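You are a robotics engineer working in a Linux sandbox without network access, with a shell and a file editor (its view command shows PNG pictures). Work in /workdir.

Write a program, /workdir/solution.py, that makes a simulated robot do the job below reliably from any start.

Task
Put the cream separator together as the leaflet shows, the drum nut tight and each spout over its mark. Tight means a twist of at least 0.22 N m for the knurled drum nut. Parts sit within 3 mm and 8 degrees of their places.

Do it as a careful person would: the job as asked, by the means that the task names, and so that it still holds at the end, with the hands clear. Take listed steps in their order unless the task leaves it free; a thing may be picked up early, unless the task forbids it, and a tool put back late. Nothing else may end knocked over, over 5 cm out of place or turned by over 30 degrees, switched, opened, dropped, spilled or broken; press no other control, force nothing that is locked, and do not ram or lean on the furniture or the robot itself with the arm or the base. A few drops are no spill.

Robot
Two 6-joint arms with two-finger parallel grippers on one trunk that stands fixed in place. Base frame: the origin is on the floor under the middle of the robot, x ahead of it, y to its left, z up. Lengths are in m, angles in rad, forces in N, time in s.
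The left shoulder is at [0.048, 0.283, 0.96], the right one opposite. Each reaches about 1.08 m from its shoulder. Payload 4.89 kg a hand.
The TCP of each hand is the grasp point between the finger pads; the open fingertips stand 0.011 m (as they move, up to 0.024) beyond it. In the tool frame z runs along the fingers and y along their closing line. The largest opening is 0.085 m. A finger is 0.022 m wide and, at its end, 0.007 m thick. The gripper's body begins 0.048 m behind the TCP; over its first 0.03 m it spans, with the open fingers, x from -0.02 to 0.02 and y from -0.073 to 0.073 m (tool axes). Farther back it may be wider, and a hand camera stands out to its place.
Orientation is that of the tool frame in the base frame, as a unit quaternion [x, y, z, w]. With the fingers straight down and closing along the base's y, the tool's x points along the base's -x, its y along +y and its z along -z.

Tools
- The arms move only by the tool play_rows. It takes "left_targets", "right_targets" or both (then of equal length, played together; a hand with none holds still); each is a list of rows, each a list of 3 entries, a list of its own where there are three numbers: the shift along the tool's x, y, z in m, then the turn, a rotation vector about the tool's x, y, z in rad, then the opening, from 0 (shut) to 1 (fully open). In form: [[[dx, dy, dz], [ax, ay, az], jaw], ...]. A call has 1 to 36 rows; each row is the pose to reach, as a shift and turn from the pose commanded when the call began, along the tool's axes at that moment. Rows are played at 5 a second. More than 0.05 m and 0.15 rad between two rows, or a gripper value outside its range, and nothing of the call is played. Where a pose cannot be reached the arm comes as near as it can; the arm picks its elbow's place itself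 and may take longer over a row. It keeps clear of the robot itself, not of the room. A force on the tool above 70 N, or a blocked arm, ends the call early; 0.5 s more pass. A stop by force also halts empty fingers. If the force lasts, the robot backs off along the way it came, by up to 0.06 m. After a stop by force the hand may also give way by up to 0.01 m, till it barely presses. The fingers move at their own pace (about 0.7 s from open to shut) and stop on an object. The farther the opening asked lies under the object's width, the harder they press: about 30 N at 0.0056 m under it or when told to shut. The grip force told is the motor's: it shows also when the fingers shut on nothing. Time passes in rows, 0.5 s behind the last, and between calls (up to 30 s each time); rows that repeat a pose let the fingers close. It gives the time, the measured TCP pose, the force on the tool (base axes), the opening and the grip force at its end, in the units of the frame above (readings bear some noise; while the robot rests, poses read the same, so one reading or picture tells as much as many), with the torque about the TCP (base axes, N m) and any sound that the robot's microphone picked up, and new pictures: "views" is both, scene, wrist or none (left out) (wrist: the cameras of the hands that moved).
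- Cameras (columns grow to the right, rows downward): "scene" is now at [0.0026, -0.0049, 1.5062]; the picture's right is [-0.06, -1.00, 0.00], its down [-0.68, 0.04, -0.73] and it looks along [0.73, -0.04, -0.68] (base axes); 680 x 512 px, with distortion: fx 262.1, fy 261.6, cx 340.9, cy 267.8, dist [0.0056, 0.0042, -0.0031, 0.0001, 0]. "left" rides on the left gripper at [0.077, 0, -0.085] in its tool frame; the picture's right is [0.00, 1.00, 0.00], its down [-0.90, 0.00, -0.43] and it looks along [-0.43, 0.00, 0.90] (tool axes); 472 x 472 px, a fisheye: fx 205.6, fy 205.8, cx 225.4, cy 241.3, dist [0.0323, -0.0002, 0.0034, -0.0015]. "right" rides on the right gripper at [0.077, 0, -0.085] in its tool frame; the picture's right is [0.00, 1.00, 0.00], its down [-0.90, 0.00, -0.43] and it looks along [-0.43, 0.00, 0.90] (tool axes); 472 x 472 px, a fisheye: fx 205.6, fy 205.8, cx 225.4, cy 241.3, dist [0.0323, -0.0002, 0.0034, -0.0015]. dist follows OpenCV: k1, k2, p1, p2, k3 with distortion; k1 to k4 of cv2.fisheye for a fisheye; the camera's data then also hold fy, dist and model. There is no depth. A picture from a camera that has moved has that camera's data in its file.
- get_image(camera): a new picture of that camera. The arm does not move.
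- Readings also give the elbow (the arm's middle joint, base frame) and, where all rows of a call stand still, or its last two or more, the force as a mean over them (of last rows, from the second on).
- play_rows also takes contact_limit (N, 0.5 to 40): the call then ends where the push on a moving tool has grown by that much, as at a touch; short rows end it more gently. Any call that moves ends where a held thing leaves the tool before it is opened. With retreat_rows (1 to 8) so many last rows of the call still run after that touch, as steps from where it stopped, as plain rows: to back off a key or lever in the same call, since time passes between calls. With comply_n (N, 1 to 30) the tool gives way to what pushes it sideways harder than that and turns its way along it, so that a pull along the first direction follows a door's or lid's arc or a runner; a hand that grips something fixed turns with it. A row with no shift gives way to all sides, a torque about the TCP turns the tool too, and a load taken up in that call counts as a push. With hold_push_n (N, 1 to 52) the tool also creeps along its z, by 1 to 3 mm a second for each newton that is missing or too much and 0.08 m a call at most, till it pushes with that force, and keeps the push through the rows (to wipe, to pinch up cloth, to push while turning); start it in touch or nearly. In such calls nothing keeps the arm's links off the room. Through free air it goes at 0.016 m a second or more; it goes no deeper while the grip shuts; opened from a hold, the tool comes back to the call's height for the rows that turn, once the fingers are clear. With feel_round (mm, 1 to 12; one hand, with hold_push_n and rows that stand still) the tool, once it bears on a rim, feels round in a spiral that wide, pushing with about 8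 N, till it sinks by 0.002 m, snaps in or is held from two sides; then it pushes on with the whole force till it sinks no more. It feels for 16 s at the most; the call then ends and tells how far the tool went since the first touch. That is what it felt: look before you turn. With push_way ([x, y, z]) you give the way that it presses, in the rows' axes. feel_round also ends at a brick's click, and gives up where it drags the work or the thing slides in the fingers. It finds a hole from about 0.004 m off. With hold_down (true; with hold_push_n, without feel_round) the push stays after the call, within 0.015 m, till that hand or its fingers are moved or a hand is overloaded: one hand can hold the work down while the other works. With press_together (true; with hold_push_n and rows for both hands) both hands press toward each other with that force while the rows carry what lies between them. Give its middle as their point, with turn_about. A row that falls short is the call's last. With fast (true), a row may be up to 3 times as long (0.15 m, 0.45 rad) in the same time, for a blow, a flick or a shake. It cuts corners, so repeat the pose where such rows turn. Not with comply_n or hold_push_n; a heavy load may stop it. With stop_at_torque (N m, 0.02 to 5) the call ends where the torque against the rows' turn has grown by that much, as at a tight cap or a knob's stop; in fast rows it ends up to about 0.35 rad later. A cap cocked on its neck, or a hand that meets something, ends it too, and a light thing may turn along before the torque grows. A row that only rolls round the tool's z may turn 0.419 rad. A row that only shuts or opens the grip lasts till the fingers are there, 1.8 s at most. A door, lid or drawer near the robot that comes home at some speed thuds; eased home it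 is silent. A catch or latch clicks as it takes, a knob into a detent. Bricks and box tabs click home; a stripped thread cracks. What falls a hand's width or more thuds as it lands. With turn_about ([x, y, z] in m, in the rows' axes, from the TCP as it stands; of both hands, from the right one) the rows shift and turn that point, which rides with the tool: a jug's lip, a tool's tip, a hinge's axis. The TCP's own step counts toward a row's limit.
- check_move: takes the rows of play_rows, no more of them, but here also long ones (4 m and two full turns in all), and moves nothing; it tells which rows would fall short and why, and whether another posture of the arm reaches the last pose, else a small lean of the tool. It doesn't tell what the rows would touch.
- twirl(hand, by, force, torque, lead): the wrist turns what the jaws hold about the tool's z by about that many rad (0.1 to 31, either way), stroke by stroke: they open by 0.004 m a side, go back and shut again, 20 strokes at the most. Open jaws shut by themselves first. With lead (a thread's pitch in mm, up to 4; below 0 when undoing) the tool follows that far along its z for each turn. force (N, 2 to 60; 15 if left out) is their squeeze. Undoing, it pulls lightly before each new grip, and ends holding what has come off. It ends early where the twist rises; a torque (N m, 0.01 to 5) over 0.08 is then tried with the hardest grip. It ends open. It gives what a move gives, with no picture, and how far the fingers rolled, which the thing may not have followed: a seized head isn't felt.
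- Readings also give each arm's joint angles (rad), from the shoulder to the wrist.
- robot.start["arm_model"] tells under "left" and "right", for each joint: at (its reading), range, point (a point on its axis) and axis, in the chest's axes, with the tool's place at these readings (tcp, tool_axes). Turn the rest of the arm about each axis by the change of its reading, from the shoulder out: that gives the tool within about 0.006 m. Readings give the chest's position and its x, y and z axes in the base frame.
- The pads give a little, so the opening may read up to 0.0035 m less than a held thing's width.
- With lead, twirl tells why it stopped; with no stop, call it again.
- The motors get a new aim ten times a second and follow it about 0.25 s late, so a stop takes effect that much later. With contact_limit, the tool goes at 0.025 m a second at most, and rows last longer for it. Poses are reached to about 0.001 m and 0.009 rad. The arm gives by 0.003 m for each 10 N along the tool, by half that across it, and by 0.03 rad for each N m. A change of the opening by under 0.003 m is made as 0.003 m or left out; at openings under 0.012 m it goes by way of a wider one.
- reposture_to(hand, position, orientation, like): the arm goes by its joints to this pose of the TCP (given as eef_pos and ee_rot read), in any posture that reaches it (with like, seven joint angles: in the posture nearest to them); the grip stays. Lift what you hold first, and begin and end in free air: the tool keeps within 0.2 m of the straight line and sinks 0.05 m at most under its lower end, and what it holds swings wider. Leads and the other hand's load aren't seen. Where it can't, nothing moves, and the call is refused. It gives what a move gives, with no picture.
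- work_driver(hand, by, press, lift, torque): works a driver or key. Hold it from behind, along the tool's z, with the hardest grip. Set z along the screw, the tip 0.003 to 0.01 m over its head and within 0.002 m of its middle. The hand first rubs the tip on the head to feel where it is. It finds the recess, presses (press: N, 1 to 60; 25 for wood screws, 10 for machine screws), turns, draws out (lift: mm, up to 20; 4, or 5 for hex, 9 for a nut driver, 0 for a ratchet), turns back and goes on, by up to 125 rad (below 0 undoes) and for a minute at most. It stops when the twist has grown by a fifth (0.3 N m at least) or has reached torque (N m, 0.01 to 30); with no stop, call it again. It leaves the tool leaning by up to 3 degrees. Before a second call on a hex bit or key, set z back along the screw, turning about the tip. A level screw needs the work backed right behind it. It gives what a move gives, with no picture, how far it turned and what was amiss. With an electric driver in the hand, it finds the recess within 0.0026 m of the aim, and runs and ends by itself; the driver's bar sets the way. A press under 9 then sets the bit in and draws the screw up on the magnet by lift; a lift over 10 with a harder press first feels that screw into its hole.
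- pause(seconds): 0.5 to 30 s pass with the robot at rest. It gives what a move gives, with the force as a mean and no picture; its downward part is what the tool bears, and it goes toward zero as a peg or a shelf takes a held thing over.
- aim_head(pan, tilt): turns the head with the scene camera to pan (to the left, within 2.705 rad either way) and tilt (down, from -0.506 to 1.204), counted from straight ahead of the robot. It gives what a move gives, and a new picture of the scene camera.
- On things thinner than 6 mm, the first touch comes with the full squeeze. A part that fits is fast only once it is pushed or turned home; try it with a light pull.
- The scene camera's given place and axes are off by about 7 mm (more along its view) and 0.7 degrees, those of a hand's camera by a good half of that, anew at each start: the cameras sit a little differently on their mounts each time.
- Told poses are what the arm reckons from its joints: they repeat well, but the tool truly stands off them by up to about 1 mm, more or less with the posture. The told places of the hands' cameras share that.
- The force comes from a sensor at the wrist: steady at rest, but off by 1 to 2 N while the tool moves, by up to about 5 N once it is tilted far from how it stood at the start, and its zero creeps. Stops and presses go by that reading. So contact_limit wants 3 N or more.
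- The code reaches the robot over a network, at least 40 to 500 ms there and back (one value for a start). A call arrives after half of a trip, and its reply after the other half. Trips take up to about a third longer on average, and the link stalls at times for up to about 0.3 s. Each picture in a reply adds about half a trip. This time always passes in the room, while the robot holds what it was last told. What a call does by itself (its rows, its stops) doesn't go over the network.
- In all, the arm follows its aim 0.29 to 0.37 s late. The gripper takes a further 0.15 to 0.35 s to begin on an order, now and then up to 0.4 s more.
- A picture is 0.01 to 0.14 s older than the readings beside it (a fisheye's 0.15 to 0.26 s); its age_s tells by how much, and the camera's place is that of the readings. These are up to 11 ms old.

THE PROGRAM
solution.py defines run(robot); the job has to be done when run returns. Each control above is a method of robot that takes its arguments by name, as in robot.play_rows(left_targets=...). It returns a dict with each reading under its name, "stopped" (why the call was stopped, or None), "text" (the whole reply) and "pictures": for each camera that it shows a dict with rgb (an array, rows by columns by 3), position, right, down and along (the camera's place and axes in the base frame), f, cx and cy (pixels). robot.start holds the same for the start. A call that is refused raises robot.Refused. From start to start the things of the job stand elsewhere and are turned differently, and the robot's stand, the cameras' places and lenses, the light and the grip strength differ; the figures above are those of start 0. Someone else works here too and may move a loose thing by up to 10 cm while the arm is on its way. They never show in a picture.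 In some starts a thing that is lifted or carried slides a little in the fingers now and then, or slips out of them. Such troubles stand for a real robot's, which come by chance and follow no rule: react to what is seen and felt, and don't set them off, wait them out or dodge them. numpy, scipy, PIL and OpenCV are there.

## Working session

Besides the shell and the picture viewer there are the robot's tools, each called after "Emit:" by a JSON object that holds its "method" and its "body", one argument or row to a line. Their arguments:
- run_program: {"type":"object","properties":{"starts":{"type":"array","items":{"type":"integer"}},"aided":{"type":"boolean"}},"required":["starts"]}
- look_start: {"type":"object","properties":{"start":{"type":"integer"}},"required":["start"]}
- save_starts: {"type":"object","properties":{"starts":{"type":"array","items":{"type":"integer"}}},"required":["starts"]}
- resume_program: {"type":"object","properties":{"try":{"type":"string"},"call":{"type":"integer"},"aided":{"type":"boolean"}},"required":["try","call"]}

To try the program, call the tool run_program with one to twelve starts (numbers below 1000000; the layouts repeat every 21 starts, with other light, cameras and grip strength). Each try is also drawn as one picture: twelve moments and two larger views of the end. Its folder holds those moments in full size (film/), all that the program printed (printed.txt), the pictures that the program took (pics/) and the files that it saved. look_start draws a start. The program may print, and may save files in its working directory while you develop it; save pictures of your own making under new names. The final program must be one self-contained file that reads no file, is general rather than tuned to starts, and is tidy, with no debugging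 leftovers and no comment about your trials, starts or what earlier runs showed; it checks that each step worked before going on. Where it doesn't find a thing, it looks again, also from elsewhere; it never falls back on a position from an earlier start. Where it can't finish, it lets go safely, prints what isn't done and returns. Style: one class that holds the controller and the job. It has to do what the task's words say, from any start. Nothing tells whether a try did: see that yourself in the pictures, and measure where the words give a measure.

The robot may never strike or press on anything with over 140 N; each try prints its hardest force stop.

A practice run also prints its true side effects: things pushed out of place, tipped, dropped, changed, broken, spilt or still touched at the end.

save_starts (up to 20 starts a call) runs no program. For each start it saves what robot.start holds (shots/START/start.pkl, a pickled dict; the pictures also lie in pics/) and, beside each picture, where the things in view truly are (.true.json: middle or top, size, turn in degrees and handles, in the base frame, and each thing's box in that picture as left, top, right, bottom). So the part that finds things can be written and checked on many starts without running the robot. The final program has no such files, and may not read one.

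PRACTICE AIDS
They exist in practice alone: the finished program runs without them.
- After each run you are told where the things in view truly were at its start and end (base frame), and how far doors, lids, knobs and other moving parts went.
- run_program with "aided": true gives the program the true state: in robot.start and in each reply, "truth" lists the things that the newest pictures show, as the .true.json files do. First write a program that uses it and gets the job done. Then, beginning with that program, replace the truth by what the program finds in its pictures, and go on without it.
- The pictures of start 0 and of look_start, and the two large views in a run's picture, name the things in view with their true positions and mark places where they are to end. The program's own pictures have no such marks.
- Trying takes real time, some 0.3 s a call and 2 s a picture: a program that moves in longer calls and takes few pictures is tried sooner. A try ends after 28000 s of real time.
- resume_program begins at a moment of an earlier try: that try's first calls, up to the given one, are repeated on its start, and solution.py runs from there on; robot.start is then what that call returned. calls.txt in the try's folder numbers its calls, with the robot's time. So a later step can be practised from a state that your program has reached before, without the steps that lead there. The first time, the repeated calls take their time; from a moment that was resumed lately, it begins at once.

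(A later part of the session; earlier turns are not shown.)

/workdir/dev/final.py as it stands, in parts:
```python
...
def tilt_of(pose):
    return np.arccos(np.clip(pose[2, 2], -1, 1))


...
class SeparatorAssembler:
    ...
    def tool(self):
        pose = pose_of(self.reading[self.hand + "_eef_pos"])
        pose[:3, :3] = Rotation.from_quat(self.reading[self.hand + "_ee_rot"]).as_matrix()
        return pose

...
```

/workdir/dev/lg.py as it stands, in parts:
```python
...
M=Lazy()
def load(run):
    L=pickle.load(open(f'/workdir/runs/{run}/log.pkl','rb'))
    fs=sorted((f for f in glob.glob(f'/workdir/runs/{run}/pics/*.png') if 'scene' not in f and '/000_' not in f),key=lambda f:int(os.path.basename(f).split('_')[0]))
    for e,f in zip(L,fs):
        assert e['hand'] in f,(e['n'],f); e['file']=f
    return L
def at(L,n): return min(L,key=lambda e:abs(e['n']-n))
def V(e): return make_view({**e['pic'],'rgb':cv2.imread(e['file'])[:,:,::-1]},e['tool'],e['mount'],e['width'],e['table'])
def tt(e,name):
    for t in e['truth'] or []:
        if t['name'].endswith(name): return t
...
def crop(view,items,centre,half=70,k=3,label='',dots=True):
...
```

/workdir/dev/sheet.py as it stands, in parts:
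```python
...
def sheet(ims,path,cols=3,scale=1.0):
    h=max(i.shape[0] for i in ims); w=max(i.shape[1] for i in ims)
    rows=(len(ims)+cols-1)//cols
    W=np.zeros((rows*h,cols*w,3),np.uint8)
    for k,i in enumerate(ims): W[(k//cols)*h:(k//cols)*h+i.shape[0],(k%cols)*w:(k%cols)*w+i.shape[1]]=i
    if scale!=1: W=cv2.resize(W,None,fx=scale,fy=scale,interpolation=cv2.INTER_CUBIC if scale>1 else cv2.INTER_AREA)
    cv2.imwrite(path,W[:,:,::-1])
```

```bash
cd /workdir; for s in 2 4 9 13; do echo == $s; grep -E "SLID|FAILED|locate|FOUND|twirl|TIGHT|SET DOWN|detour [1-9]|play_rows" runs/012_start$s/trace.txt | grep -v "the push on" | cut -c1-230 | head -42; done
```

```text
== 2
   #59 play_rows  ['stopped in row 14 (right hand): the torque grew by the amount asked; the commanded pose is now the measured one']
   #151 twirl  ['fingers rolled: 16.406', 'strokes: 6']
#151 t=370   twirl {'by': 20, 'torque': 0.33, 'lead': 1.7} None [ -0.    0.8 175.2] tilt 179.8 yaw 11 T [30. 10.  0.]
   #152 twirl  ['fingers rolled: 15.708', 'strokes: 6']
#152 t=438   twirl {'by': 20, 'torque': 0.33, 'lead': 1.7} None [ -0.3   1.2 171.6] tilt 179.7 yaw 12 T [  30. -120.   20.]
   #153 twirl  ['fingers rolled: 4.049', 'strokes: 4', 'stopped: the twist at the wrist rose to the torque asked for']
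#153 t=475   twirl {'by': 20, 'torque': 0.33, 'lead': 1.7} the twist at the wrist rose to the torque asked for [ -0.1   1.1 171.4] tilt 179.5 yaw 174 T [  50. -130.    0.]
#177 t=528 PLAN cream spout left value -3.24 detour 1 w 22 lean 24 world 24  [154.8 324.2   0. ] tilt 0.0 yaw -6 0.7s
#199 t=575 SET DOWN cream spout [129.5 321.1   0. ] tilt 0.0 yaw 135
   #211 play_rows  ['stopped in row 5 (left hand): the held thing left the tool; the commanded pose is now the measured one']
#212 t=599 FAILED the cream spout slipped out of the fingers
#226 t=625   locate cream spout 0.57 [125.  328.2   0.5] tilt 0.3 yaw 137 true [124.8 327.5   0. ] tilt 0 yaw -223.0 6.8s
#226 t=625 FOUND cream spout [125.  328.2   0. ] tilt 0.0 yaw 137 true [124.8 327.5   0. ] tilt 0 yaw -223.0
   #260 play_rows  ['heard: thud', 'stopped in row 6 (right hand): the held thing left the tool; the commanded pose is now the measured one']
#261 t=702 FAILED the float chamber slipped out of the fingers
#275 t=730   locate float chamber 0.42 [  57.3 -136.    37.7] tilt 172.1 yaw -141 true [  55.5 -139.9    0. ] tilt 0 yaw -178.0 6.3s
#275 t=730 FOUND float chamber [  57.3 -136.    37.7] tilt 172.1 yaw 38 true [  55.5 -139.9    0. ] tilt 0 yaw -178.0
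#275 t=730 PLAN float chamber right value -4.94 detour 1 w 4 lean 136 world 36 radial [  57.3 -136.    37.7] tilt 172.1 yaw 38 2.1s
#278 t=745 FAILED the float chamber is not where it was
#292 t=774   locate float chamber 0.43 [  49.6 -135.9   34.8] tilt 169.6 yaw -30 true [  55.5 -139.9    0. ] tilt 0 yaw -178.0 6.1s
#292 t=774 FOUND float chamber [  49.6 -135.9   34.8] tilt 169.6 yaw 135 true [  55.5 -139.9    0. ] tilt 0 yaw -178.0
#292 t=774 PLAN float chamber right value -5.24 detour 1 w 4 lean 136 world 35 radial [  49.6 -135.9   34.8] tilt 169.6 yaw 135 2.1s
#295 t=786 FAILED the float chamber is not where it was
#310 t=819   locate float chamber 0.47 [  57.4 -136.3   33.4] tilt 167.3 yaw -129 true [  55.5 -139.9    0. ] tilt 0 yaw -178.0 5.9s
#310 t=819 FOUND float chamber [  57.4 -136.3   33.4] tilt 167.3 yaw 64 true [  55.5 -139.9    0. ] tilt 0 yaw -178.0
#310 t=819 PLAN float chamber right value -5.00 detour 1 w 4 lean 128 world 39 radial [  57.4 -136.3   33.4] tilt 167.3 yaw 64 2.0s
#313 t=832 FAILED the float chamber is not where it was
#328 t=863   locate float chamber 0.54 [  55.9 -140.6    0.3] tilt 0.6 yaw 61 true [  55.5 -139.9    0. ] tilt 0 yaw -178.0 5.9s
#328 t=863 FOUND float chamber [  55.9 -140.6    0. ] tilt 0.0 yaw 61 true [  55.5 -139.9    0. ] tilt 0 yaw -178.0
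#406 t=1011   load tank tap 0.84 0.49 0.83 SLID [ -0.4  -1.5  -2.3 -18.3  -0.7  -0. ] at [ -53.5 -537.2   22.7] tilt 1.0 yaw 0 true [ -53.5 -534.9   22. ] tilt 1 yaw -180.0
== 4
   #58 play_rows  ['stopped in row 13 (right hand): the torque grew by the amount asked; the commanded pose is now the measured one']
#138 t=279 PLAN drum nut left value -2.90 detour 1 w 36 lean 0 world 0  [ 54.3 437.7   0. ] tilt 0.0 yaw -0 0.4s
#142 t=290 PLAN drum nut left value -2.90 detour 1 w 36 lean 0 world 0  [  8.8 472.9   0. ] tilt 0.0 yaw 0 0.3s
#161 t=316 SET DOWN drum nut [-110.3  329.8    0. ] tilt 0.0 yaw 0
#180 t=349   load drum nut 0.75 0.49 0.59 SLID [  1.4   0.7  -1.7  53.6 -95.2   0.9] at [  1.1  -0.4 158.5] tilt 6.3 yaw -30 true [ -1.3  -0.2 160. ] tilt 0 yaw -163.0
   #186 twirl  ['fingers rolled: 16.057', 'strokes: 6']
#186 t=426   twirl {'by': 20, 'torque': 0.33, 'lead': 1.7} None [  2.5   0.9 176.4] tilt 174.3 yaw 45 T [-70. 120. -10.]
   #187 twirl  ['fingers rolled: 15.708', 'strokes: 6']
#187 t=492   twirl {'by': 20, 'torque': 0.33, 'lead': 1.7} None [  2.3   0.3 174.7] tilt 174.6 yaw 45 T [-30. -70. -10.]
   #188 twirl  ['fingers rolled: 4.119', 'strokes: 4', 'stopped: the twist at the wrist rose to the torque asked for']
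#188 t=529   twirl {'by': 20, 'torque': 0.33, 'lead': 1.7} the twist at the wrist rose to the torque asked for [  2.7   0.2 174.4] tilt 174.5 yaw -154 T [-140.  -40.   10.]
#250 t=640 FAILED the milk spout does not go down to its seat
#260 t=658 SET DOWN milk spout [-110.3  299.8    0. ] tilt 0.0 yaw -180
#284 t=702 PLAN cream spout left value -3.63 detour 1 w 40 lean 16 world 16 radial [189.1 213.3   0. ] tilt 0.0 yaw 18 0.7s
#303 t=731 SET DOWN cream spout [-110.3  299.8    0. ] tilt 0.0 yaw 15
== 9
   #62 play_rows  ['stopped in row 12 (left hand): the torque grew by the amount asked; the commanded pose is now the measured one']
   #99 play_rows  ['heard: thud', 'stopped in row 11 (left hand): the held thing left the tool; the commanded pose is now the measured one']
#100 t=224 FAILED the parting cone slipped out of the fingers
#114 t=255   locate parting cone 0.58 [-51.2 460.8  -0.7] tilt 0.8 yaw -166 true [-51.1 461.3   0. ] tilt 0 yaw 35.0 8.3s
#114 t=255 FOUND parting cone [-51.2 460.8   0. ] tilt 0.0 yaw -166 true [-51.1 461.3   0. ] tilt 0 yaw 35.0
#170 t=380   load drum nut 0.76 0.48 0.62 SLID [   1.4   -0.    -1.    -0.4 -106.2   -0. ] at [  0.9  -0.1 158.9] tilt 5.9 yaw -20 true [ -1.1   0.3 160. ] tilt 0 yaw -146.0
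   #177 play_rows  ['stopped in row 12 (left hand): the torque grew by the amount asked; the commanded pose is now the measured one']
   #179 twirl  ['fingers rolled: 0.489', 'strokes: 1', 'stopped: the grip shut on nothing']
#179 t=414   twirl {'by': 20, 'torque': 0.33, 'lead': 1.7} the grip shut on nothing [-23.5  22.1 171.7] tilt 174.2 yaw 38 T [-30.  50.  20.]
#179 t=414 FAILED the drum nut has not come tight
#193 t=440   locate drum nut 0.34 [-207.1  -44.3   54.2] tilt 127.2 yaw 174 true [-28.1  24.3  93. ] tilt 49 yaw -234.0 7.9s
#193 t=440 FOUND drum nut [-196.4  -47.4   45.7] tilt 52.8 yaw 164 true [-28.1  24.3  93. ] tilt 49 yaw -234.0
#197 t=462 FAILED the drum nut is not where it was
#211 t=492   locate drum nut 0.42 [-154.3 -204.4   20. ] tilt 105.7 yaw -92 true [-28.1  24.3  93. ] tilt 49 yaw -234.0 7.8s
#211 t=492 FOUND drum nut [-158.1 -191.4   16.2] tilt 74.3 yaw -74 true [-28.1  24.3  93. ] tilt 49 yaw -234.0
#211 t=492 FAILED there is no way to take hold of the drum nut
#226 t=538   locate drum nut 0.49 [-125.9 -291.7   35.3] tilt 51.0 yaw -76 true [-28.1  24.3  93. ] tilt 49 yaw -234.0 5.6s
#226 t=538 FOUND drum nut [-125.9 -291.7   35.3] tilt 51.0 yaw -77 true [-28.1  24.3  93. ] tilt 49 yaw -234.0
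#226 t=538 FAILED there is no way to take hold of the drum nut
#241 t=580   locate drum nut 0.44 [-130.4 -223.3   44.2] tilt 53.8 yaw 76 true [-28.1  24.3  93. ] tilt 49 yaw -234.0 5.9s
#241 t=580 FOUND drum nut [-130.4 -223.3   44.2] tilt 53.8 yaw 80 true [-28.1  24.3  93. ] tilt 49 yaw -234.0
#241 t=580 PLAN drum nut right value -3.71 detour 1 w 36 lean 48 world 6  [-130.4 -223.3   44.2] tilt 53.8 yaw 80 0.8s
#245 t=600 FAILED the drum nut is not where it was
#259 t=627   locate drum nut 0.45 [-140.7 -294.2   36. ] tilt 54.0 yaw -97 true [-28.1  24.3  93. ] tilt 49 yaw -234.0 5.7s
#259 t=627 FOUND drum nut [-140.7 -294.2   36. ] tilt 54.0 yaw -94 true [-28.1  24.3  93. ] tilt 49 yaw -234.0
#259 t=627 FAILED there is no way to take hold of the drum nut
#274 t=670   locate drum nut 0.45 [-129.2 -218.    36.5] tilt 53.3 yaw 65 true [-28.1  24.3  93. ] tilt 49 yaw -234.0 6.0s
#274 t=670 FOUND drum nut [-129.2 -218.    36.5] tilt 53.3 yaw 80 true [-28.1  24.3  93. ] tilt 49 yaw -234.0
#274 t=670 FAILED there is no way to take hold of the drum nut
#289 t=712   locate drum nut 0.48 [-129.6 -289.1   42. ] tilt 53.9 yaw -75 true [-28.1  24.3  93. ] tilt 49 yaw -234.0 5.7s
#289 t=712 FOUND drum nut [-129.6 -289.1   42. ] tilt 53.9 yaw -75 true [-28.1  24.3  93. ] tilt 49 yaw -234.0
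#289 t=712 PLAN drum nut right value -3.80 detour 1 w 36 lean 48 world 6  [-129.6 -289.1   42. ] tilt 53.9 yaw -75 0.6s
#292 t=723 FAILED the drum nut is not where it was
#307 t=759   locate drum nut 0.44 [-132.  -217.7   37.6] tilt 54.5 yaw 77 true [-28.1  24.3  93. ] tilt 49 yaw -234.0 5.8s
#307 t=759 FOUND drum nut [-132.  -217.7   37.6] tilt 54.5 yaw 80 true [-28.1  24.3  93. ] tilt 49 yaw -234.0
#307 t=759 PLAN drum nut right value -4.10 detour 1 w 36 lean 40 world 14  [-132.  -217.7   37.6] tilt 54.5 yaw 80 0.8s
#310 t=770 FAILED the drum nut is not where it was
#325 t=805   locate drum nut 0.45 [-122.7 -290.6   37. ] tilt 53.5 yaw -73 true [-28.1  24.3  93. ] tilt 49 yaw -234.0 5.8s
#325 t=805 FOUND drum nut [-122.7 -290.6   37. ] tilt 53.5 yaw -70 true [-28.1  24.3  93. ] tilt 49 yaw -234.0
#325 t=805 FAILED there is no way to take hold of the drum nut
#340 t=847   locate drum nut 0.44 [-128.  -218.4   37.2] tilt 54.2 yaw 47 true [-28.1  24.3  93. ] tilt 49 yaw -234.0 5.8s
#340 t=847 FOUND drum nut [-128.  -218.4   37.2] tilt 54.2 yaw 78 true [-28.1  24.3  93. ] tilt 49 yaw -234.0
== 13
   #58 play_rows  ['stopped in row 20 (right hand): the torque grew by the amount asked; the commanded pose is now the measured one']
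#126 t=277 PLAN drum nut left value -2.90 detour 1 w 36 lean 0 world 0  [ 43.1 324.6   0. ] tilt 0.0 yaw -0 0.6s
#145 t=310 SET DOWN drum nut [-80.3 299.    0. ] tilt 0.0 yaw 0
#163 t=346   load drum nut 0.77 0.51 0.71 SLID [ -0.8  -0.5   0.8 -44.1  77.9  -0. ] at [ -1.5   0.4 160.7] tilt 5.1 yaw -30 true [ -0.3   0.  160. ] tilt 0 yaw 44.0
   #169 twirl  ['fingers rolled: 16.057', 'strokes: 6']
#169 t=428   twirl {'by': 20, 'torque': 0.33, 'lead': 1.7} None [ -3.4  -0.7 175.3] tilt 174.9 yaw 45 T [-110.  100.   10.]
   #170 twirl  ['fingers rolled: 15.708', 'strokes: 6']
#170 t=495   twirl {'by': 20, 'torque': 0.33, 'lead': 1.7} None [ -3.1  -1.  172.2] tilt 175.3 yaw 45 T [-20.  50.  20.]
   #171 twirl  ['fingers rolled: 4.154', 'strokes: 4', 'stopped: the twist at the wrist rose to the torque asked for']
#171 t=533   twirl {'by': 20, 'torque': 0.33, 'lead': 1.7} the twist at the wrist rose to the torque asked for [ -2.6  -1.3 171.6] tilt 174.2 yaw -151 T [ 40. -80.  10.]
#233 t=655 FAILED the milk spout does not go down to its seat
#243 t=676 SET DOWN milk spout [-110.3  179.     0. ] tilt 0.0 yaw -180
#247 t=688 FAILED the milk spout is not where it was
#261 t=719   locate milk spout 0.62 [-50.9 202.    0.5] tilt 0.1 yaw 180 true [-51.3 201.4   0. ] tilt 0 yaw -181.0 6.6s
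#261 t=719 FOUND milk spout [-50.9 202.    0. ] tilt 0.0 yaw 180 true [-51.3 201.4   0. ] tilt 0 yaw -181.0
#312 t=830 PLAN cream spout left value -4.10 detour 1 w 40 lean 40 world 40 radial [281.1 258.6   0. ] tilt 0.0 yaw -99 0.5s
#319 t=844 FAILED the fingers met something on their way to the cream spout
#333 t=874   locate cream spout 0.60 [287.4 259.6   1. ] tilt 0.6 yaw -98 true [287.7 258.7   0. ] tilt 0 yaw -98.0 6.4s
#333 t=874 FOUND cream spout [287.4 259.6   0. ] tilt 0.0 yaw -98 true [287.7 258.7   0. ] tilt 0 yaw -98.0
#333 t=874 PLAN cream spout left value -4.40 detour 1 w 40 lean 40 world 40 radial [287.4 259.6   0. ] tilt 0.0 yaw -98 0.5s
#339 t=895 FAILED the fingers met something on their way to the cream spout
#353 t=925   locate cream spout 0.57 [288.4 257.4   0.1] tilt 4.4 yaw -97 true [289.7 256.7   0. ] tilt 0 yaw -98.0 6.7s
#353 t=925 FOUND cream spout [288.4 257.4   0. ] tilt 0.0 yaw -97 true [289.7 256.7   0. ] tilt 0 yaw -98.0
#353 t=925 PLAN cream spout left value -4.49 detour 1 w 40 lean 40 world 40 radial [288.4 257.4   0. ] tilt 0.0 yaw -97 0.6s
#360 t=947 FAILED the fingers met something on their way to the cream spout
#374 t=977   locate cream spout 0.61 [288.5 257.4  -0. ] tilt 0.2 yaw -97 true [288.1 257.8   0. ] tilt 0 yaw -97.0 6.5s
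#374 t=977 FOUND cream spout [288.5 257.4   0. ] tilt 0.0 yaw -97 true [288.1 257.8   0. ] tilt 0 yaw -97.0
#374 t=977 PLAN cream spout left value -4.50 detour 1 w 40 lean 40 world 40 radial [288.5 257.4   0. ] tilt 0.0 yaw -97 0.5s
#380 t=998 FAILED the fingers met something on their way to the cream spout
#394 t=1028   locate cream spout 0.60 [289.9 256.4   0.4] tilt 0.3 yaw -96 true [289.4 256.8   0. ] tilt 0 yaw -96.0 7.7s
#394 t=1028 FOUND cream spout [289.9 256.4   0. ] tilt 0.0 yaw -96 true [289.4 256.8   0. ] tilt 0 yaw -96.0
#394 t=1028 PLAN cream spout left value -4.59 detour 1 w 40 lean 40 world 40 radial [289.9 256.4   0. ] tilt 0.0 yaw -96 0.7s
#400 t=1050 FAILED the fingers met something on their way to the cream spout
#414 t=1081   locate cream spout 0.61 [291.1 255.5   0.5] tilt 0.3 yaw -96 true [291.4 254.8   0. ] tilt 0 yaw -96.0 8.0s
#414 t=1081 FOUND cream spout [291.1 255.5   0. ] tilt 0.0 yaw -96 true [291.4 254.8   0. ] tilt 0 yaw -96.0
#414 t=1081 PLAN cream spout left value -4.65 detour 1 w 40 lean 40 world 40 radial [291.1 255.5   0. ] tilt 0.0 yaw -96 0.6s
#422 t=1107 FAILED the fingers met something on their way to the cream spout
#436 t=1137   locate cream spout 0.60 [292.  250.7  -0.3] tilt 0.8 yaw -94 true [292.8 249.9   0. ] tilt 0 yaw -95.0 7.9s
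#436 t=1137 FOUND cream spout [292.  250.7   0. ] tilt 0.0 yaw -94 true [292.8 249.9   0. ] tilt 0 yaw -95.0
#436 t=1137 PLAN cream spout left value -4.73 detour 1 w 40 lean 40 world 40 radial [292.  250.7   0. ] tilt 0.0 yaw -94 0.6s
#442 t=1159 FAILED the fingers met something on their way to the cream spout
#456 t=1189   locate cream spout 0.61 [292.9 249.7   0.3] tilt 0.1 yaw -94 true [292.8 249.9   0. ] tilt 0 yaw -95.0 7.6s
```

```bash
cd /workdir; grep -n "" runs/012_start4/trace.txt | awk -F: '$1>=1' | grep -A34 "PLAN milk spout" | head -50 | cut -c1-220; echo; grep -A14 "^#312 " runs/012_start13/trace.txt | cut -c1-220
```

```text
88:#191 t=533 PLAN milk spout right value 1.38 detour 0 w 22 lean 0 world 0  [ -82.6 -174.6    0. ] tilt 0.0 yaw -128 0.5s
89:#194 t=537   sight milk spout ev 0.27 edge 0.72 [ -82.3 -175.2    0. ] tilt 0.0 yaw -128 true [ -83.1 -174.9    0. ] tilt 0 yaw -128.0
90:#197 t=540   sight milk spout ev 0.22 edge 0.69 [ -82.2 -174.8    0. ] tilt 0.0 yaw -128 true [ -83.1 -174.9    0. ] tilt 0 yaw -128.0
91:#198 t=543   guarded False off goal [-0.5 -0.1  0.2] F [0.2 0.1 1.1]
92:#199 t=545   jaw 0 -> 22.1 grip 40.0 F [0.5 0.6 1.7]
93:#202 t=547   load milk spout 0.83 0.83 0.83 kept at [ -83.4 -176.2   25.9] tilt 0.6 yaw -128 true [ -83.1 -174.9   25. ] tilt 0 yaw -128.0
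94:#204 t=556   load milk spout 0.83 0.82 0.82 kept at [  0.    0.4 168.5] tilt 0.2 yaw 130 true [  0.9  -0.8 163. ] tilt 1 yaw -230.0
95:#206 t=557   load milk spout 0.83 0.83 0.83 kept at [ -0.1   0.  162.2] tilt 0.1 yaw 130 true [  0.9  -0.8 157. ] tilt 1 yaw -230.0
96:#208 t=566   guarded True off goal [-0.7  0.4  8.7] F [-0.5  0.6  2.6]
97:#210 t=568   load milk spout 0.83 0.83 0.83 kept at [ -0.2  -0.7 155.6] tilt 0.2 yaw 130 true [  0.9  -1.8 150. ] tilt 1 yaw -230.0
98:#214 t=572   load milk spout 0.83 0.82 0.82 kept at [ -0.    0.4 161.8] tilt 0.2 yaw 130 true [  0.9  -0.8 156. ] tilt 2 yaw -230.0
99:#216 t=580   guarded True off goal [-0.3  0.3  9.1] F [-1.7  2.7  1.6]
100:#218 t=583   load milk spout 0.83 0.83 0.83 kept at [  0.6  -0.4 155. ] tilt 0.1 yaw 129 true [  1.9  -1.8 149. ] tilt 1 yaw -230.0
101:#222 t=586   load milk spout 0.83 0.83 0.83 kept at [  1.1   0.6 161.5] tilt 0.4 yaw 129 true [  2.9  -0.8 155. ] tilt 2 yaw -230.0
102:#224 t=594   guarded True off goal [-1.   0.8 11.1] F [-2.   2.4 -0.7]
103:#226 t=597   load milk spout 0.83 0.82 0.82 kept at [  1.2  -1.  156.8] tilt 0.2 yaw 129 true [  1.9  -1.8 151. ] tilt 1 yaw -230.0
104:#230 t=600   load milk spout 0.83 0.82 0.82 kept at [ -1.2   0.4 161.7] tilt 0.1 yaw 129 true [ -0.1  -0.8 156. ] tilt 1 yaw -230.0
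105:#232 t=609   guarded True off goal [0.4 0.3 8.9] F [-0.3  1.3  1.1]
106:#234 t=611   load milk spout 0.83 0.82 0.82 kept at [ -1.   -0.2 154.5] tilt 0.1 yaw 130 true [ -0.1  -0.8 149. ] tilt 1 yaw -230.0
107:#238 t=615   load milk spout 0.83 0.82 0.82 kept at [  0.2   0.7 162. ] tilt 0.2 yaw 130 true [  0.9   0.2 156. ] tilt 2 yaw -230.0
108:#240 t=623   guarded True off goal [-0.1  0.2  8.7] F [0.6 0.9 2.6]
109:#242 t=626   load milk spout 0.83 0.82 0.82 kept at [ -0.    1.2 155.3] tilt 0.4 yaw 129 true [  0.4  -0.2 150. ] tilt 1 yaw -231.0
110:#246 t=630   load milk spout 0.83 0.83 0.83 kept at [  0.6  -1.9 162.2] tilt 0.2 yaw 129 true [  1.4  -3.2 157. ] tilt 1 yaw -231.0
111:#248 t=638   guarded True off goal [-0.8  1.   9.5] F [-0.1  3.1  0.7]
112:#250 t=640   load milk spout 0.83 0.81 0.81 kept at [ -0.2  -1.2 156.1] tilt 0.0 yaw 129 true [  0.9  -1.8 151. ] tilt 1 yaw -230.0
113:#250 t=640 FAILED the milk spout does not go down to its seat
114:#250 t=640 RECOVER the milk spout does not go down to its seat
115:#256 t=650   load milk spout 0.83 0.78 0.78 kept at [-109.6  299.9   15.1] tilt 0.0 yaw -180 true [-108.3  299.8   10. ] tilt 1 yaw -180.0
116:#258 t=654   guarded True off goal [-0.7  0.2  8.3] F [-0.4  0.   2.1]
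117:#259 t=656   jaw 36 -> 36.4 grip 0.0 F [0.3 0.  0.1]
118:#260 t=658 SET DOWN milk spout [-110.3  299.8    0. ] tilt 0.0 yaw -180
119:#260 t=658 PLAN milk spout left value 1.44 detour 0 w 22 lean 0 world 0  [-110.3  299.8    0. ] tilt 0.0 yaw -180 0.2s
120:#264 t=670   sight milk spout ev 0.42 edge 0.81 [-109.   299.9    0. ] tilt 0.0 yaw -180 true [-109.3  299.8    0. ] tilt 0 yaw -180.0
121:#268 t=673   sight milk spout ev 0.37 edge 0.81 [-109.   299.9    0. ] tilt 0.0 yaw -180 true [-109.3  299.8    0. ] tilt 0 yaw -180.0
122:#269 t=677   guarded False off goal [ 0.2  0.3 -0.1] F [ 0.3 -0.2  0.1]
123:#270 t=679   jaw 0 -> 22.1 grip 39.6 F [-0.7 -0.1  2.7]
124:#273 t=680   load milk spout 0.84 0.78 0.78 kept at [-109.5  300.8   24.1] tilt 1.1 yaw -180 true [-109.3  300.8   21. ] tilt 2 yaw -180.0
125:#275 t=686   load milk spout 0.84 0.79 0.79 kept at [  0.2   1.7 170. ] tilt 0.4 yaw 130 true [ -0.1   1.2 167. ] tilt 1 yaw -230.0
126:#279 t=689   load milk spout 0.84 0.82 0.82 kept at [  0.2   0.8 162.2] tilt 0.2 yaw 130 true [ -0.1   0.2 160. ] tilt 1 yaw -230.0
127:#281 t=698   guarded True off goal [ 0.4 -0.2  6.2] F [ 0.4 -0.2  0.6]
128:#282 t=700   jaw 36 -> 36.4 grip 0.0 F [ 0.2  0.  -0.2]
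129:#284 t=702   check milk spout ev 0.25 edge 0.71 share 0.29 fit 0.72 [  0.6   0.2   0.6 -11.1  -6.2  -2.6] true [ -0.6  -0.2 100. ] tilt 0 yaw -231.0
130:#284 t=702 SEATED milk spout true [ -0.6  -0.2 100. ] tilt 0 yaw -231.0
131:#284 t=702 PLAN cream spout left value -3.63 detour 1 w 40 lean 16 world 16 radial [189.1 213.3   0. ] tilt 0.0 yaw 18 0.7s
132:#287 t=707   sight cream spout ev 0.60 edge 0.84 [189.3 214.4   0. ] tilt 0.0 yaw 18 true [188.5 214.6   0. ] tilt 0 yaw 18.0
133:#291 t=710   sight cream spout ev 0.60 edge 0.85 [189.  214.4   0. ] tilt 0.0 yaw 18 true [188.5 214.6   0. ] tilt 0 yaw 18.0
134:#292 t=714   guarded False off goal [ 0.3  0.4 -0.1] F [ 0.3 -0.1 -0.7]
135:#293 t=716   jaw 0 -> 41.7 grip 39.0 F [ 0.5 -0.3 -0.8]
136:#296 t=718   load cream spout 0.78 0.78 0.78 kept at [187.7 215.2  25.3] tilt 0.8 yaw 17 true [187.3 216.2  25. ] tilt 0 yaw 17.0
137:#299 t=723   load cream spout 0.78 0.77 0.77 kept at [-110.6  299.3   15. ] tilt 0.1 yaw 15 true [-111.1  299.4   14. ] tilt 1 yaw 15.0

#312 t=830   check milk spout ev 0.24 edge 0.71 share 0.28 fit 0.76 [ 0.3 -0.7  1.7  4.1 -1.2  1.2] true [  0.8  -0.6 100. ] tilt 0 yaw -230.0
#312 t=830 SEATED milk spout true [  0.8  -0.6 100. ] tilt 0 yaw -230.0
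#312 t=830 PLAN cream spout left value -4.10 detour 1 w 40 lean 40 world 40 radial [281.1 258.6   0. ] tilt 0.0 yaw -99 0.5s
#315 t=836   sight cream spout ev 0.36 edge 0.83 [280.7 259.    0. ] tilt 0.0 yaw -99 true [280.3 258.6   0. ] tilt 0 yaw -99.0
#318 t=839   sight cream spout ev 0.35 edge 0.82 [281.  258.8   0. ] tilt 0.0 yaw -98 true [280.3 258.6   0. ] tilt 0 yaw -99.0
#319 t=844   guarded True off goal [-11.7  -0.7  16. ] F [ 1.9 -0.1  3. ]
#319 t=844 FAILED the fingers met something on their way to the cream spout
#319 t=844 RECOVER the fingers met something on their way to the cream spout
#320 t=846   jaw 68 -> 68.5 grip 0.1 F [ 1.3 -0.7  1.4]
#321 t=848 FIND AGAIN cream spout [1.1 0.2 0.7]
#333 t=874   locate cream spout 0.60 [287.4 259.6   1. ] tilt 0.6 yaw -98 true [287.7 258.7   0. ] tilt 0 yaw -98.0 6.4s
#333 t=874 FOUND cream spout [287.4 259.6   0. ] tilt 0.0 yaw -98 true [287.7 258.7   0. ] tilt 0 yaw -98.0
#333 t=874 PLAN cream spout left value -4.40 detour 1 w 40 lean 40 world 40 radial [287.4 259.6   0. ] tilt 0.0 yaw -98 0.5s
#336 t=888   sight cream spout ev 0.36 edge 0.83 [288.4 259.2   0. ] tilt 0.0 yaw -98 true [287.7 258.7   0. ] tilt 0 yaw -98.0
#338 t=890   sight cream spout ev 0.35 edge 0.82 [288.3 259.2   0. ] tilt 0.0 yaw -98 true [287.7 258.7   0. ] tilt 0 yaw -98.0
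#339 t=895   guarded True off goal [-11.3  -1.   17.3] F [ 1.9 -0.4  2.8]
#339 t=895 FAILED the fingers met something on their way to the cream spout
```

```bash
cd /workdir; cat dev/sheet.py; cat > dev/t1.py <<'E'
exec(open('dev/lg.py').read())
L=load('012_start4'); ims=[]
for n in (200,202,204,208):
    e=at(L,n); v=V(e); print(e['n'],e['why'],tt(e,'milk spout'))
    ld=e['load'] or at(L,202)['load']
    pose=v.tool@ld['pose']; print(pose[:3,3], np.degrees(tilt_of(pose)), v.tool[:3,3], v.tool[:3,2])
    ims.append(crop(v,[(M['milk spout'],pose)],pose[:3,3]+0.02*pose[:3,0],110,3,str(n)))
cv2.imwrite('dev/o.png',np.vstack([np.hstack(ims[:2]),np.hstack(ims[2:])])[:,:,::-1])
E
python dev/t1.py
```

```text
import sys,pickle,cv2,numpy as np
def sheet(ims,path,cols=3,scale=1.0):
    h=max(i.shape[0] for i in ims); w=max(i.shape[1] for i in ims)
    rows=(len(ims)+cols-1)//cols
    W=np.zeros((rows*h,cols*w,3),np.uint8)
    for k,i in enumerate(ims): W[(k//cols)*h:(k//cols)*h+i.shape[0],(k%cols)*w:(k%cols)*w+i.shape[1]]=i
    if scale!=1: W=cv2.resize(W,None,fx=scale,fy=scale,interpolation=cv2.INTER_CUBIC if scale>1 else cv2.INTER_AREA)
    cv2.imwrite(path,W[:,:,::-1])
200 grasp<attempt<install<assemble<run {'name': 'milk spout', 'centre': [0.695, -0.303, 0.755], 'size': [0.124, 0.196, 0.029], 'yaw': -38.0, 'tilt': 0, 'foot_top_z': [0.74, 0.769]}
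[ 0.72 -0.28  0.74] 0.3929736493793339 [ 0.67 -0.34  0.77] [ 0.    0.01 -1.  ]
202 measure_load<measure_load<lift<attempt<install {'name': 'milk spout', 'centre': [0.695, -0.303, 0.779], 'size': [0.124, 0.196, 0.029], 'yaw': -38.0, 'tilt': 0, 'foot_top_z': [0.765, 0.794]}
[ 0.72 -0.28  0.77] 0.5077013852940491 [ 0.67 -0.34  0.8 ] [ 0.  0. -1.]
204 measure_load<measure_load<seat<seat<attempt {'name': 'milk spout', 'centre': [0.778, -0.073, 0.92], 'size': [0.124, 0.196, 0.029], 'yaw': -140.0, 'tilt': 1, 'foot_top_z': [0.903, 0.937]}
[ 0.8  -0.1   0.91] 0.23161531102612629 [ 0.75 -0.04  0.94] [ 0.01 -0.01 -1.  ]
206 measure_load<measure_load<lower<seat<seat {'name': 'milk spout', 'centre': [0.778, -0.073, 0.914], 'size': [0.124, 0.196, 0.029], 'yaw': -140.0, 'tilt': 1, 'foot_top_z': [0.897, 0.931]}
[ 0.8 -0.1  0.9] 0.22555745257331453 [ 0.75 -0.04  0.93] [ 0.01 -0.01 -1.  ]
```

View /workdir/dev/o.png

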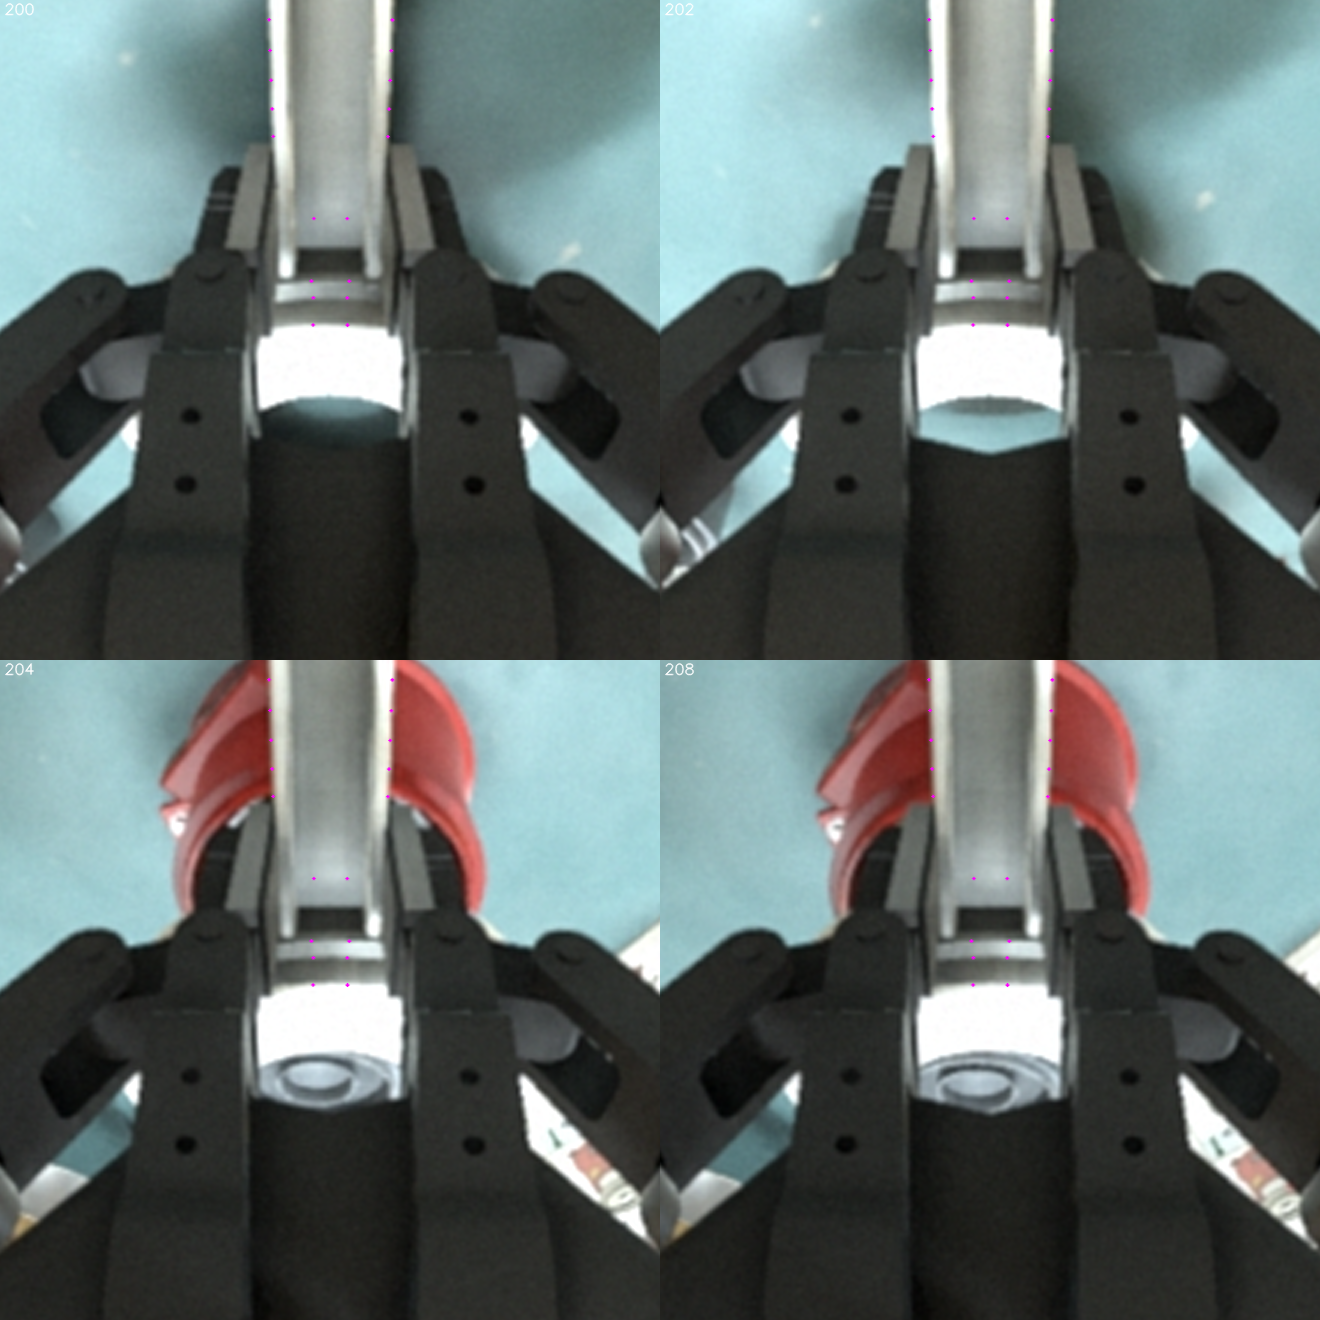

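```bash
cd /workdir; grep -n "yaw" dev/src_v1/d_kin.py | head -20; cat > dev/t1.py <<'E'
exec(open('dev/lg.py').read())
ims=[]
for run,ns in (('012_start0',(141,143,145,149)),('012_start9',(162,164,166,170))):
  L=load(run)
  G=[e for e in L if e['why'].startswith('grasp') and abs(e['n']-ns[0])<6][-1]
  k=L.index(G)
  for e in L[k:k+4]:
    v=V(e); ld=L[k+1]['load']
    pose=v.tool@ld['pose']
    ims.append(crop(v,[(M['drum nut'],pose)],pose[:3,3]+0.007*pose[:3,2],45,4,str(e['n'])))
sheet(ims,'dev/o.png',4)
E
python dev/t1.py
```

```text
72:        yaw, pitch, roll = Rotation.from_matrix((tool @ FLIP)[:3, :3]).as_euler("ZYX")
75:        ends.append(np.r_[tool[:3, 3], near + wrap(yaw - near), pitch, roll])
103:            places = [(0, yaw) for yaw in np.radians(np.arange(0, 360, 180 if offset else 15))]
107:            for angle, yaw in places:
109:                tool = backed(tool_pose(point, yaw, lean), fingertip(width) - 0.006)
```

View /workdir/dev/o.png

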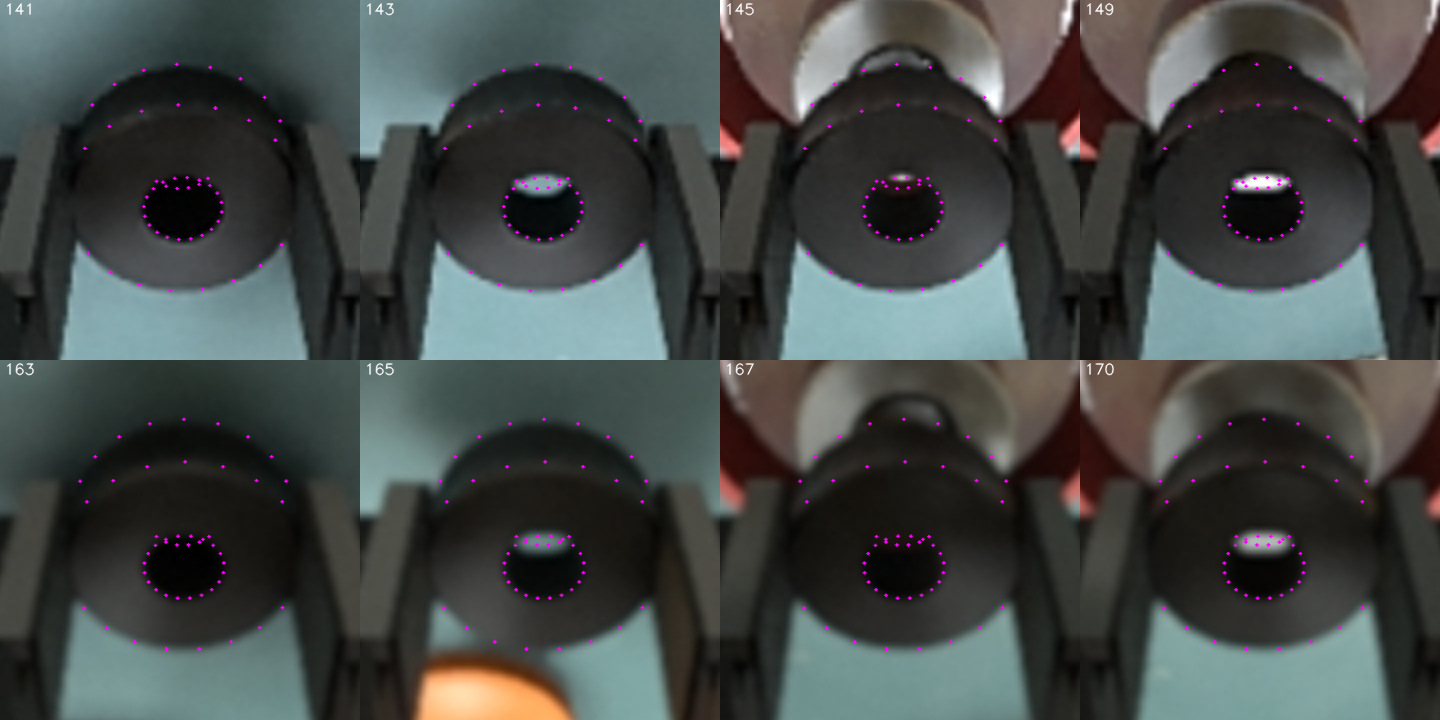

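```bash
cd /workdir; grep -h "  check" runs/012_*/trace.txt | sed 's/^#[0-9]* t=[0-9]* *check//' | sort | cut -c1-105; grep -h "  sight" runs/012_*/trace.txt | grep -v "nut ev 0.[012]" | awk '{k=$4" "$5; e[k]=e[k]" "$7"/"$9} END{for(k in e) print k, e[k]}' | cut -c1-200
```

```text
 cream spout ev 0.31 edge 0.82 share 0.39 fit 0.81 [-0.1 -0.3  0.5 -4.1  2.6  3.1] true [  0.1   1.2 122.
 cream spout ev 0.36 edge 0.63 share 0.41 fit 0.75 [ -0.6   0.6   1.7 -26.7  -3.9  -2.4] true [  0.3  -0.
 disc stack ev 0.21 edge 0.72 share 0.89 fit 0.77 [ 0.5 -0.5 -2.5  0.6  4.3 -6. ] true [-1.   0.2 82. ] t
 disc stack ev 0.26 edge 0.73 share 0.88 fit 0.75 [ 1.7  0.5 -3.6  0.6  6.  -3. ] true [-1.1  0.3 82. ] t
 disc stack ev 0.30 edge 0.70 share 0.88 fit 0.73 [ 2.3 -0.2 -2.7 -2.7  0.1  3.2] true [-0.3 -1.  82. ] t
 disc stack ev 0.32 edge 0.78 share 0.87 fit 0.80 [ 1.1  0.2 -1.6 -1.7 -3.6 22.4] true [ 0.5  1.1 82. ] t
 disc stack ev 0.33 edge 0.70 share 0.87 fit 0.74 [ 1.4 -0.1 -1.9 -4.6  0.2  5.4] true [-0.3 -0.2 82. ] t
 drum bottom ev 0.40 edge 0.51 share 0.96 fit 0.51 [ 0.2  0.3  1.3  3.7 -3.7 -0.4] true [-0.3 -0.2 76. ] 
 drum bottom ev 0.53 edge 0.78 share 1.00 fit 0.77 [ 0.2 -0.   1.1 -2.5  0.6  2.7] true [-0.   0.2 76. ] 
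 drum bottom ev 0.57 edge 0.75 share 1.00 fit 0.75 [ -0.8  -0.5   2.2   2.2   0.8 -13.5] true [-0.1  0.3 
 drum bottom ev 0.58 edge 0.70 share 1.00 fit 0.72 [ 0.5  0.4  0.8  2.1 -3.7 -4.4] true [-0.5  1.1 76. ] 
 drum bottom ev 0.58 edge 0.73 share 1.00 fit 0.76 [  0.   -0.5   1.  -10.7 -11.8   1.8] true [-0.3 -1.  
 drum hood ev 0.21 edge 0.67 share 0.93 fit 0.68 [ -0.   -0.2   1.1   0.6 -10.4 -27.4] true [-0.   0.2 82
 drum hood ev 0.26 edge 0.70 share 0.92 fit 0.71 [  0.9  -0.1   1.2 -11.3 -11.8  -4.9] true [-0.1  1.3 82
 drum hood ev 0.27 edge 0.69 share 0.92 fit 0.68 [-0.5 -0.9  2.1 -8.1 -4.9  3.4] true [-0.3 -0.2 82. ] ti
 drum hood ev 0.32 edge 0.76 share 0.92 fit 0.76 [  0.5   0.    1.3  -2.6 -19.2  -6.4] true [-0.3 -1.  82
 drum hood ev 0.34 edge 0.75 share 0.93 fit 0.79 [  1.2  -0.3   0.6  -5.4 -15.8  -5.9] true [ 0.5  1.1 82
 drum nut ev 0.35 edge 0.63 share 0.89 fit 0.69 [  0.4  -0.6   1.1  15.5 -16.9  -4. ] true [ -0.5   1.1 1
 drum nut ev 0.47 edge 0.64 share 0.89 fit 0.59 [-0.1  0.4  1.2  3.   9.5 -4.1] true [ -0.3  -0.2 142. ] 
 drum nut ev 0.49 edge 0.68 share 0.90 fit 0.68 [ -0.2  -0.5   0.  -31.6  15.8  -3.2] true [ -0.3  -1.  1
 float chamber ev 0.46 edge 0.64 share 0.95 fit 0.67 [-0.1 -0.8  0.2 -6.9 -2.1 -1.5] true [ -0.5   1.1 14
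 float chamber ev 0.50 edge 0.60 share 0.94 fit 0.63 [-0.1 -0.4  0.2 -1.3 -7.9 -9.3] true [ -0.3  -0.2 14
 milk float ev 0.33 edge 0.66 share 0.94 fit 0.71 [ 0.4 -0.3 -0.5 25.  -7.1 -1.2] true [ -0.5   1.1 161. 
 milk float ev 0.46 edge 0.66 share 0.87 fit 0.67 [-0.2  0.1  0.7 -5.6 20.7 -0.1] true [ -0.3  -0.2 161. 
 milk spout ev 0.18 edge 0.71 share 0.31 fit 0.75 [ 0.6 -0.9  1.   0.4  0.7 -9.4] true [ -0.9   1.1 100. 
 milk spout ev 0.24 edge 0.71 share 0.28 fit 0.76 [ 0.3 -0.7  1.7  4.1 -1.2  1.2] true [  0.8  -0.6 100. 
 milk spout ev 0.25 edge 0.71 share 0.29 fit 0.72 [  0.6   0.2   0.6 -11.1  -6.2  -2.6] true [ -0.6  -0.2
 parting cone ev 0.40 edge 0.61 share 0.83 fit 0.62 [ 0.6  0.  -0.8 -2.   2.5 -0.4] true [-0.   0.2 97. ]
 parting cone ev 0.40 edge 0.63 share 0.82 fit 0.64 [ 0.3  0.2 -0.2  9.8 -1.2  0.7] true [-0.5  2.1 97. ]
 parting cone ev 0.41 edge 0.59 share 0.84 fit 0.59 [ 0.3 -0.   0.8  3.2 12.2  1.1] true [-1.1  0.3 97. ]
 parting cone ev 0.48 edge 0.66 share 0.82 fit 0.66 [-0.3 -0.5  0.7  9.2 -1.2 -6.3] true [-0.3 -1.  97. ]
 parting cone ev 0.50 edge 0.65 share 0.83 fit 0.65 [ -0.8  -0.3   1.   -5.4 -11.4  -7.9] true [-1.3 -0.2
 supply tank ev 0.53 edge 0.72 share 0.85 fit 0.72 [ 0.3 -0.8  0.5 -3.6 -4.9 -5.2] true [ -0.3  -0.2 178.
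 supply tank ev 0.58 edge 0.78 share 0.88 fit 0.78 [ 0.5  0.3  0.4 -3.6 -3.3 -2.5] true [ -0.5   1.1 178.
 tank tap ev 0.34 edge 0.67 share 0.78 fit 0.75 [  1.7  -0.8   0.6  -3.4 -22.   -0.6] true [ -0.5   1.1 1
 tank tap ev 0.39 edge 0.65 share 0.76 fit 0.74 [  2.1   0.3   0.9  -3.4 -25.5   1.9] true [ -0.3  -0.2 1
drum bottom  0.54/0.73 0.52/0.69 0.59/0.72 0.57/0.72 0.51/0.77 0.50/0.74 0.44/0.57 0.49/0.59 0.60/0.75 0.59/0.73
milk spout  0.49/0.79 0.49/0.80 0.00/-0.07 0.38/0.83 0.21/0.75 0.31/0.78 0.28/0.78 0.27/0.72 0.22/0.69 0.42/0.81 0.37/0.81
parting cone  0.54/0.69 0.49/0.66 0.51/0.66 0.46/0.63 0.51/0.67 0.48/0.64 0.51/0.67 0.50/0.67 0.46/0.64 0.44/0.61 0.47/0.61 0.44/0.61
disc stack  0.43/0.70 0.43/0.74 0.42/0.71 0.42/0.71 0.43/0.74 0.42/0.73 0.39/0.71 0.42/0.75 0.43/0.73 0.42/0.69
tank tap  0.55/0.78 0.48/0.78 0.52/0.71 0.52/0.73
cream spout  0.36/0.83 0.35/0.82 0.36/0.83 0.35/0.82 0.36/0.82 0.36/0.82 0.36/0.82 0.35/0.83 0.35/0.82 0.35/0.82 0.36/0.84 0.37/0.83 0.36/0.83 0.37/0.83 0.36/0.83 0.37/0.83 0.37/0.84 0.37/0.83 0.35/0.
drum hood  0.40/0.64 0.38/0.64 0.38/0.68 0.35/0.64 0.33/0.74 0.32/0.72 0.40/0.60 0.35/0.57 0.34/0.60 0.31/0.60
milk float  0.52/0.69 0.51/0.75 0.41/0.66 0.35/0.65
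float chamber  0.42/0.64 0.41/0.65 0.21/0.30 0.18/0.22 0.22/0.27 0.45/0.66 0.46/0.67 0.48/0.62 0.45/0.64
supply tank  0.56/0.84 0.55/0.83 0.56/0.80 0.57/0.82
drum nut  0.49/0.77 0.41/0.73 0.40/0.69 0.31/0.67 0.50/0.76 0.45/0.74 0.51/0.77 0.45/0.73 0.49/0.70 0.50/0.75 0.40/0.73 0.54/0.76 0.45/0.72 0.40/0.69 0.32/0.63
```

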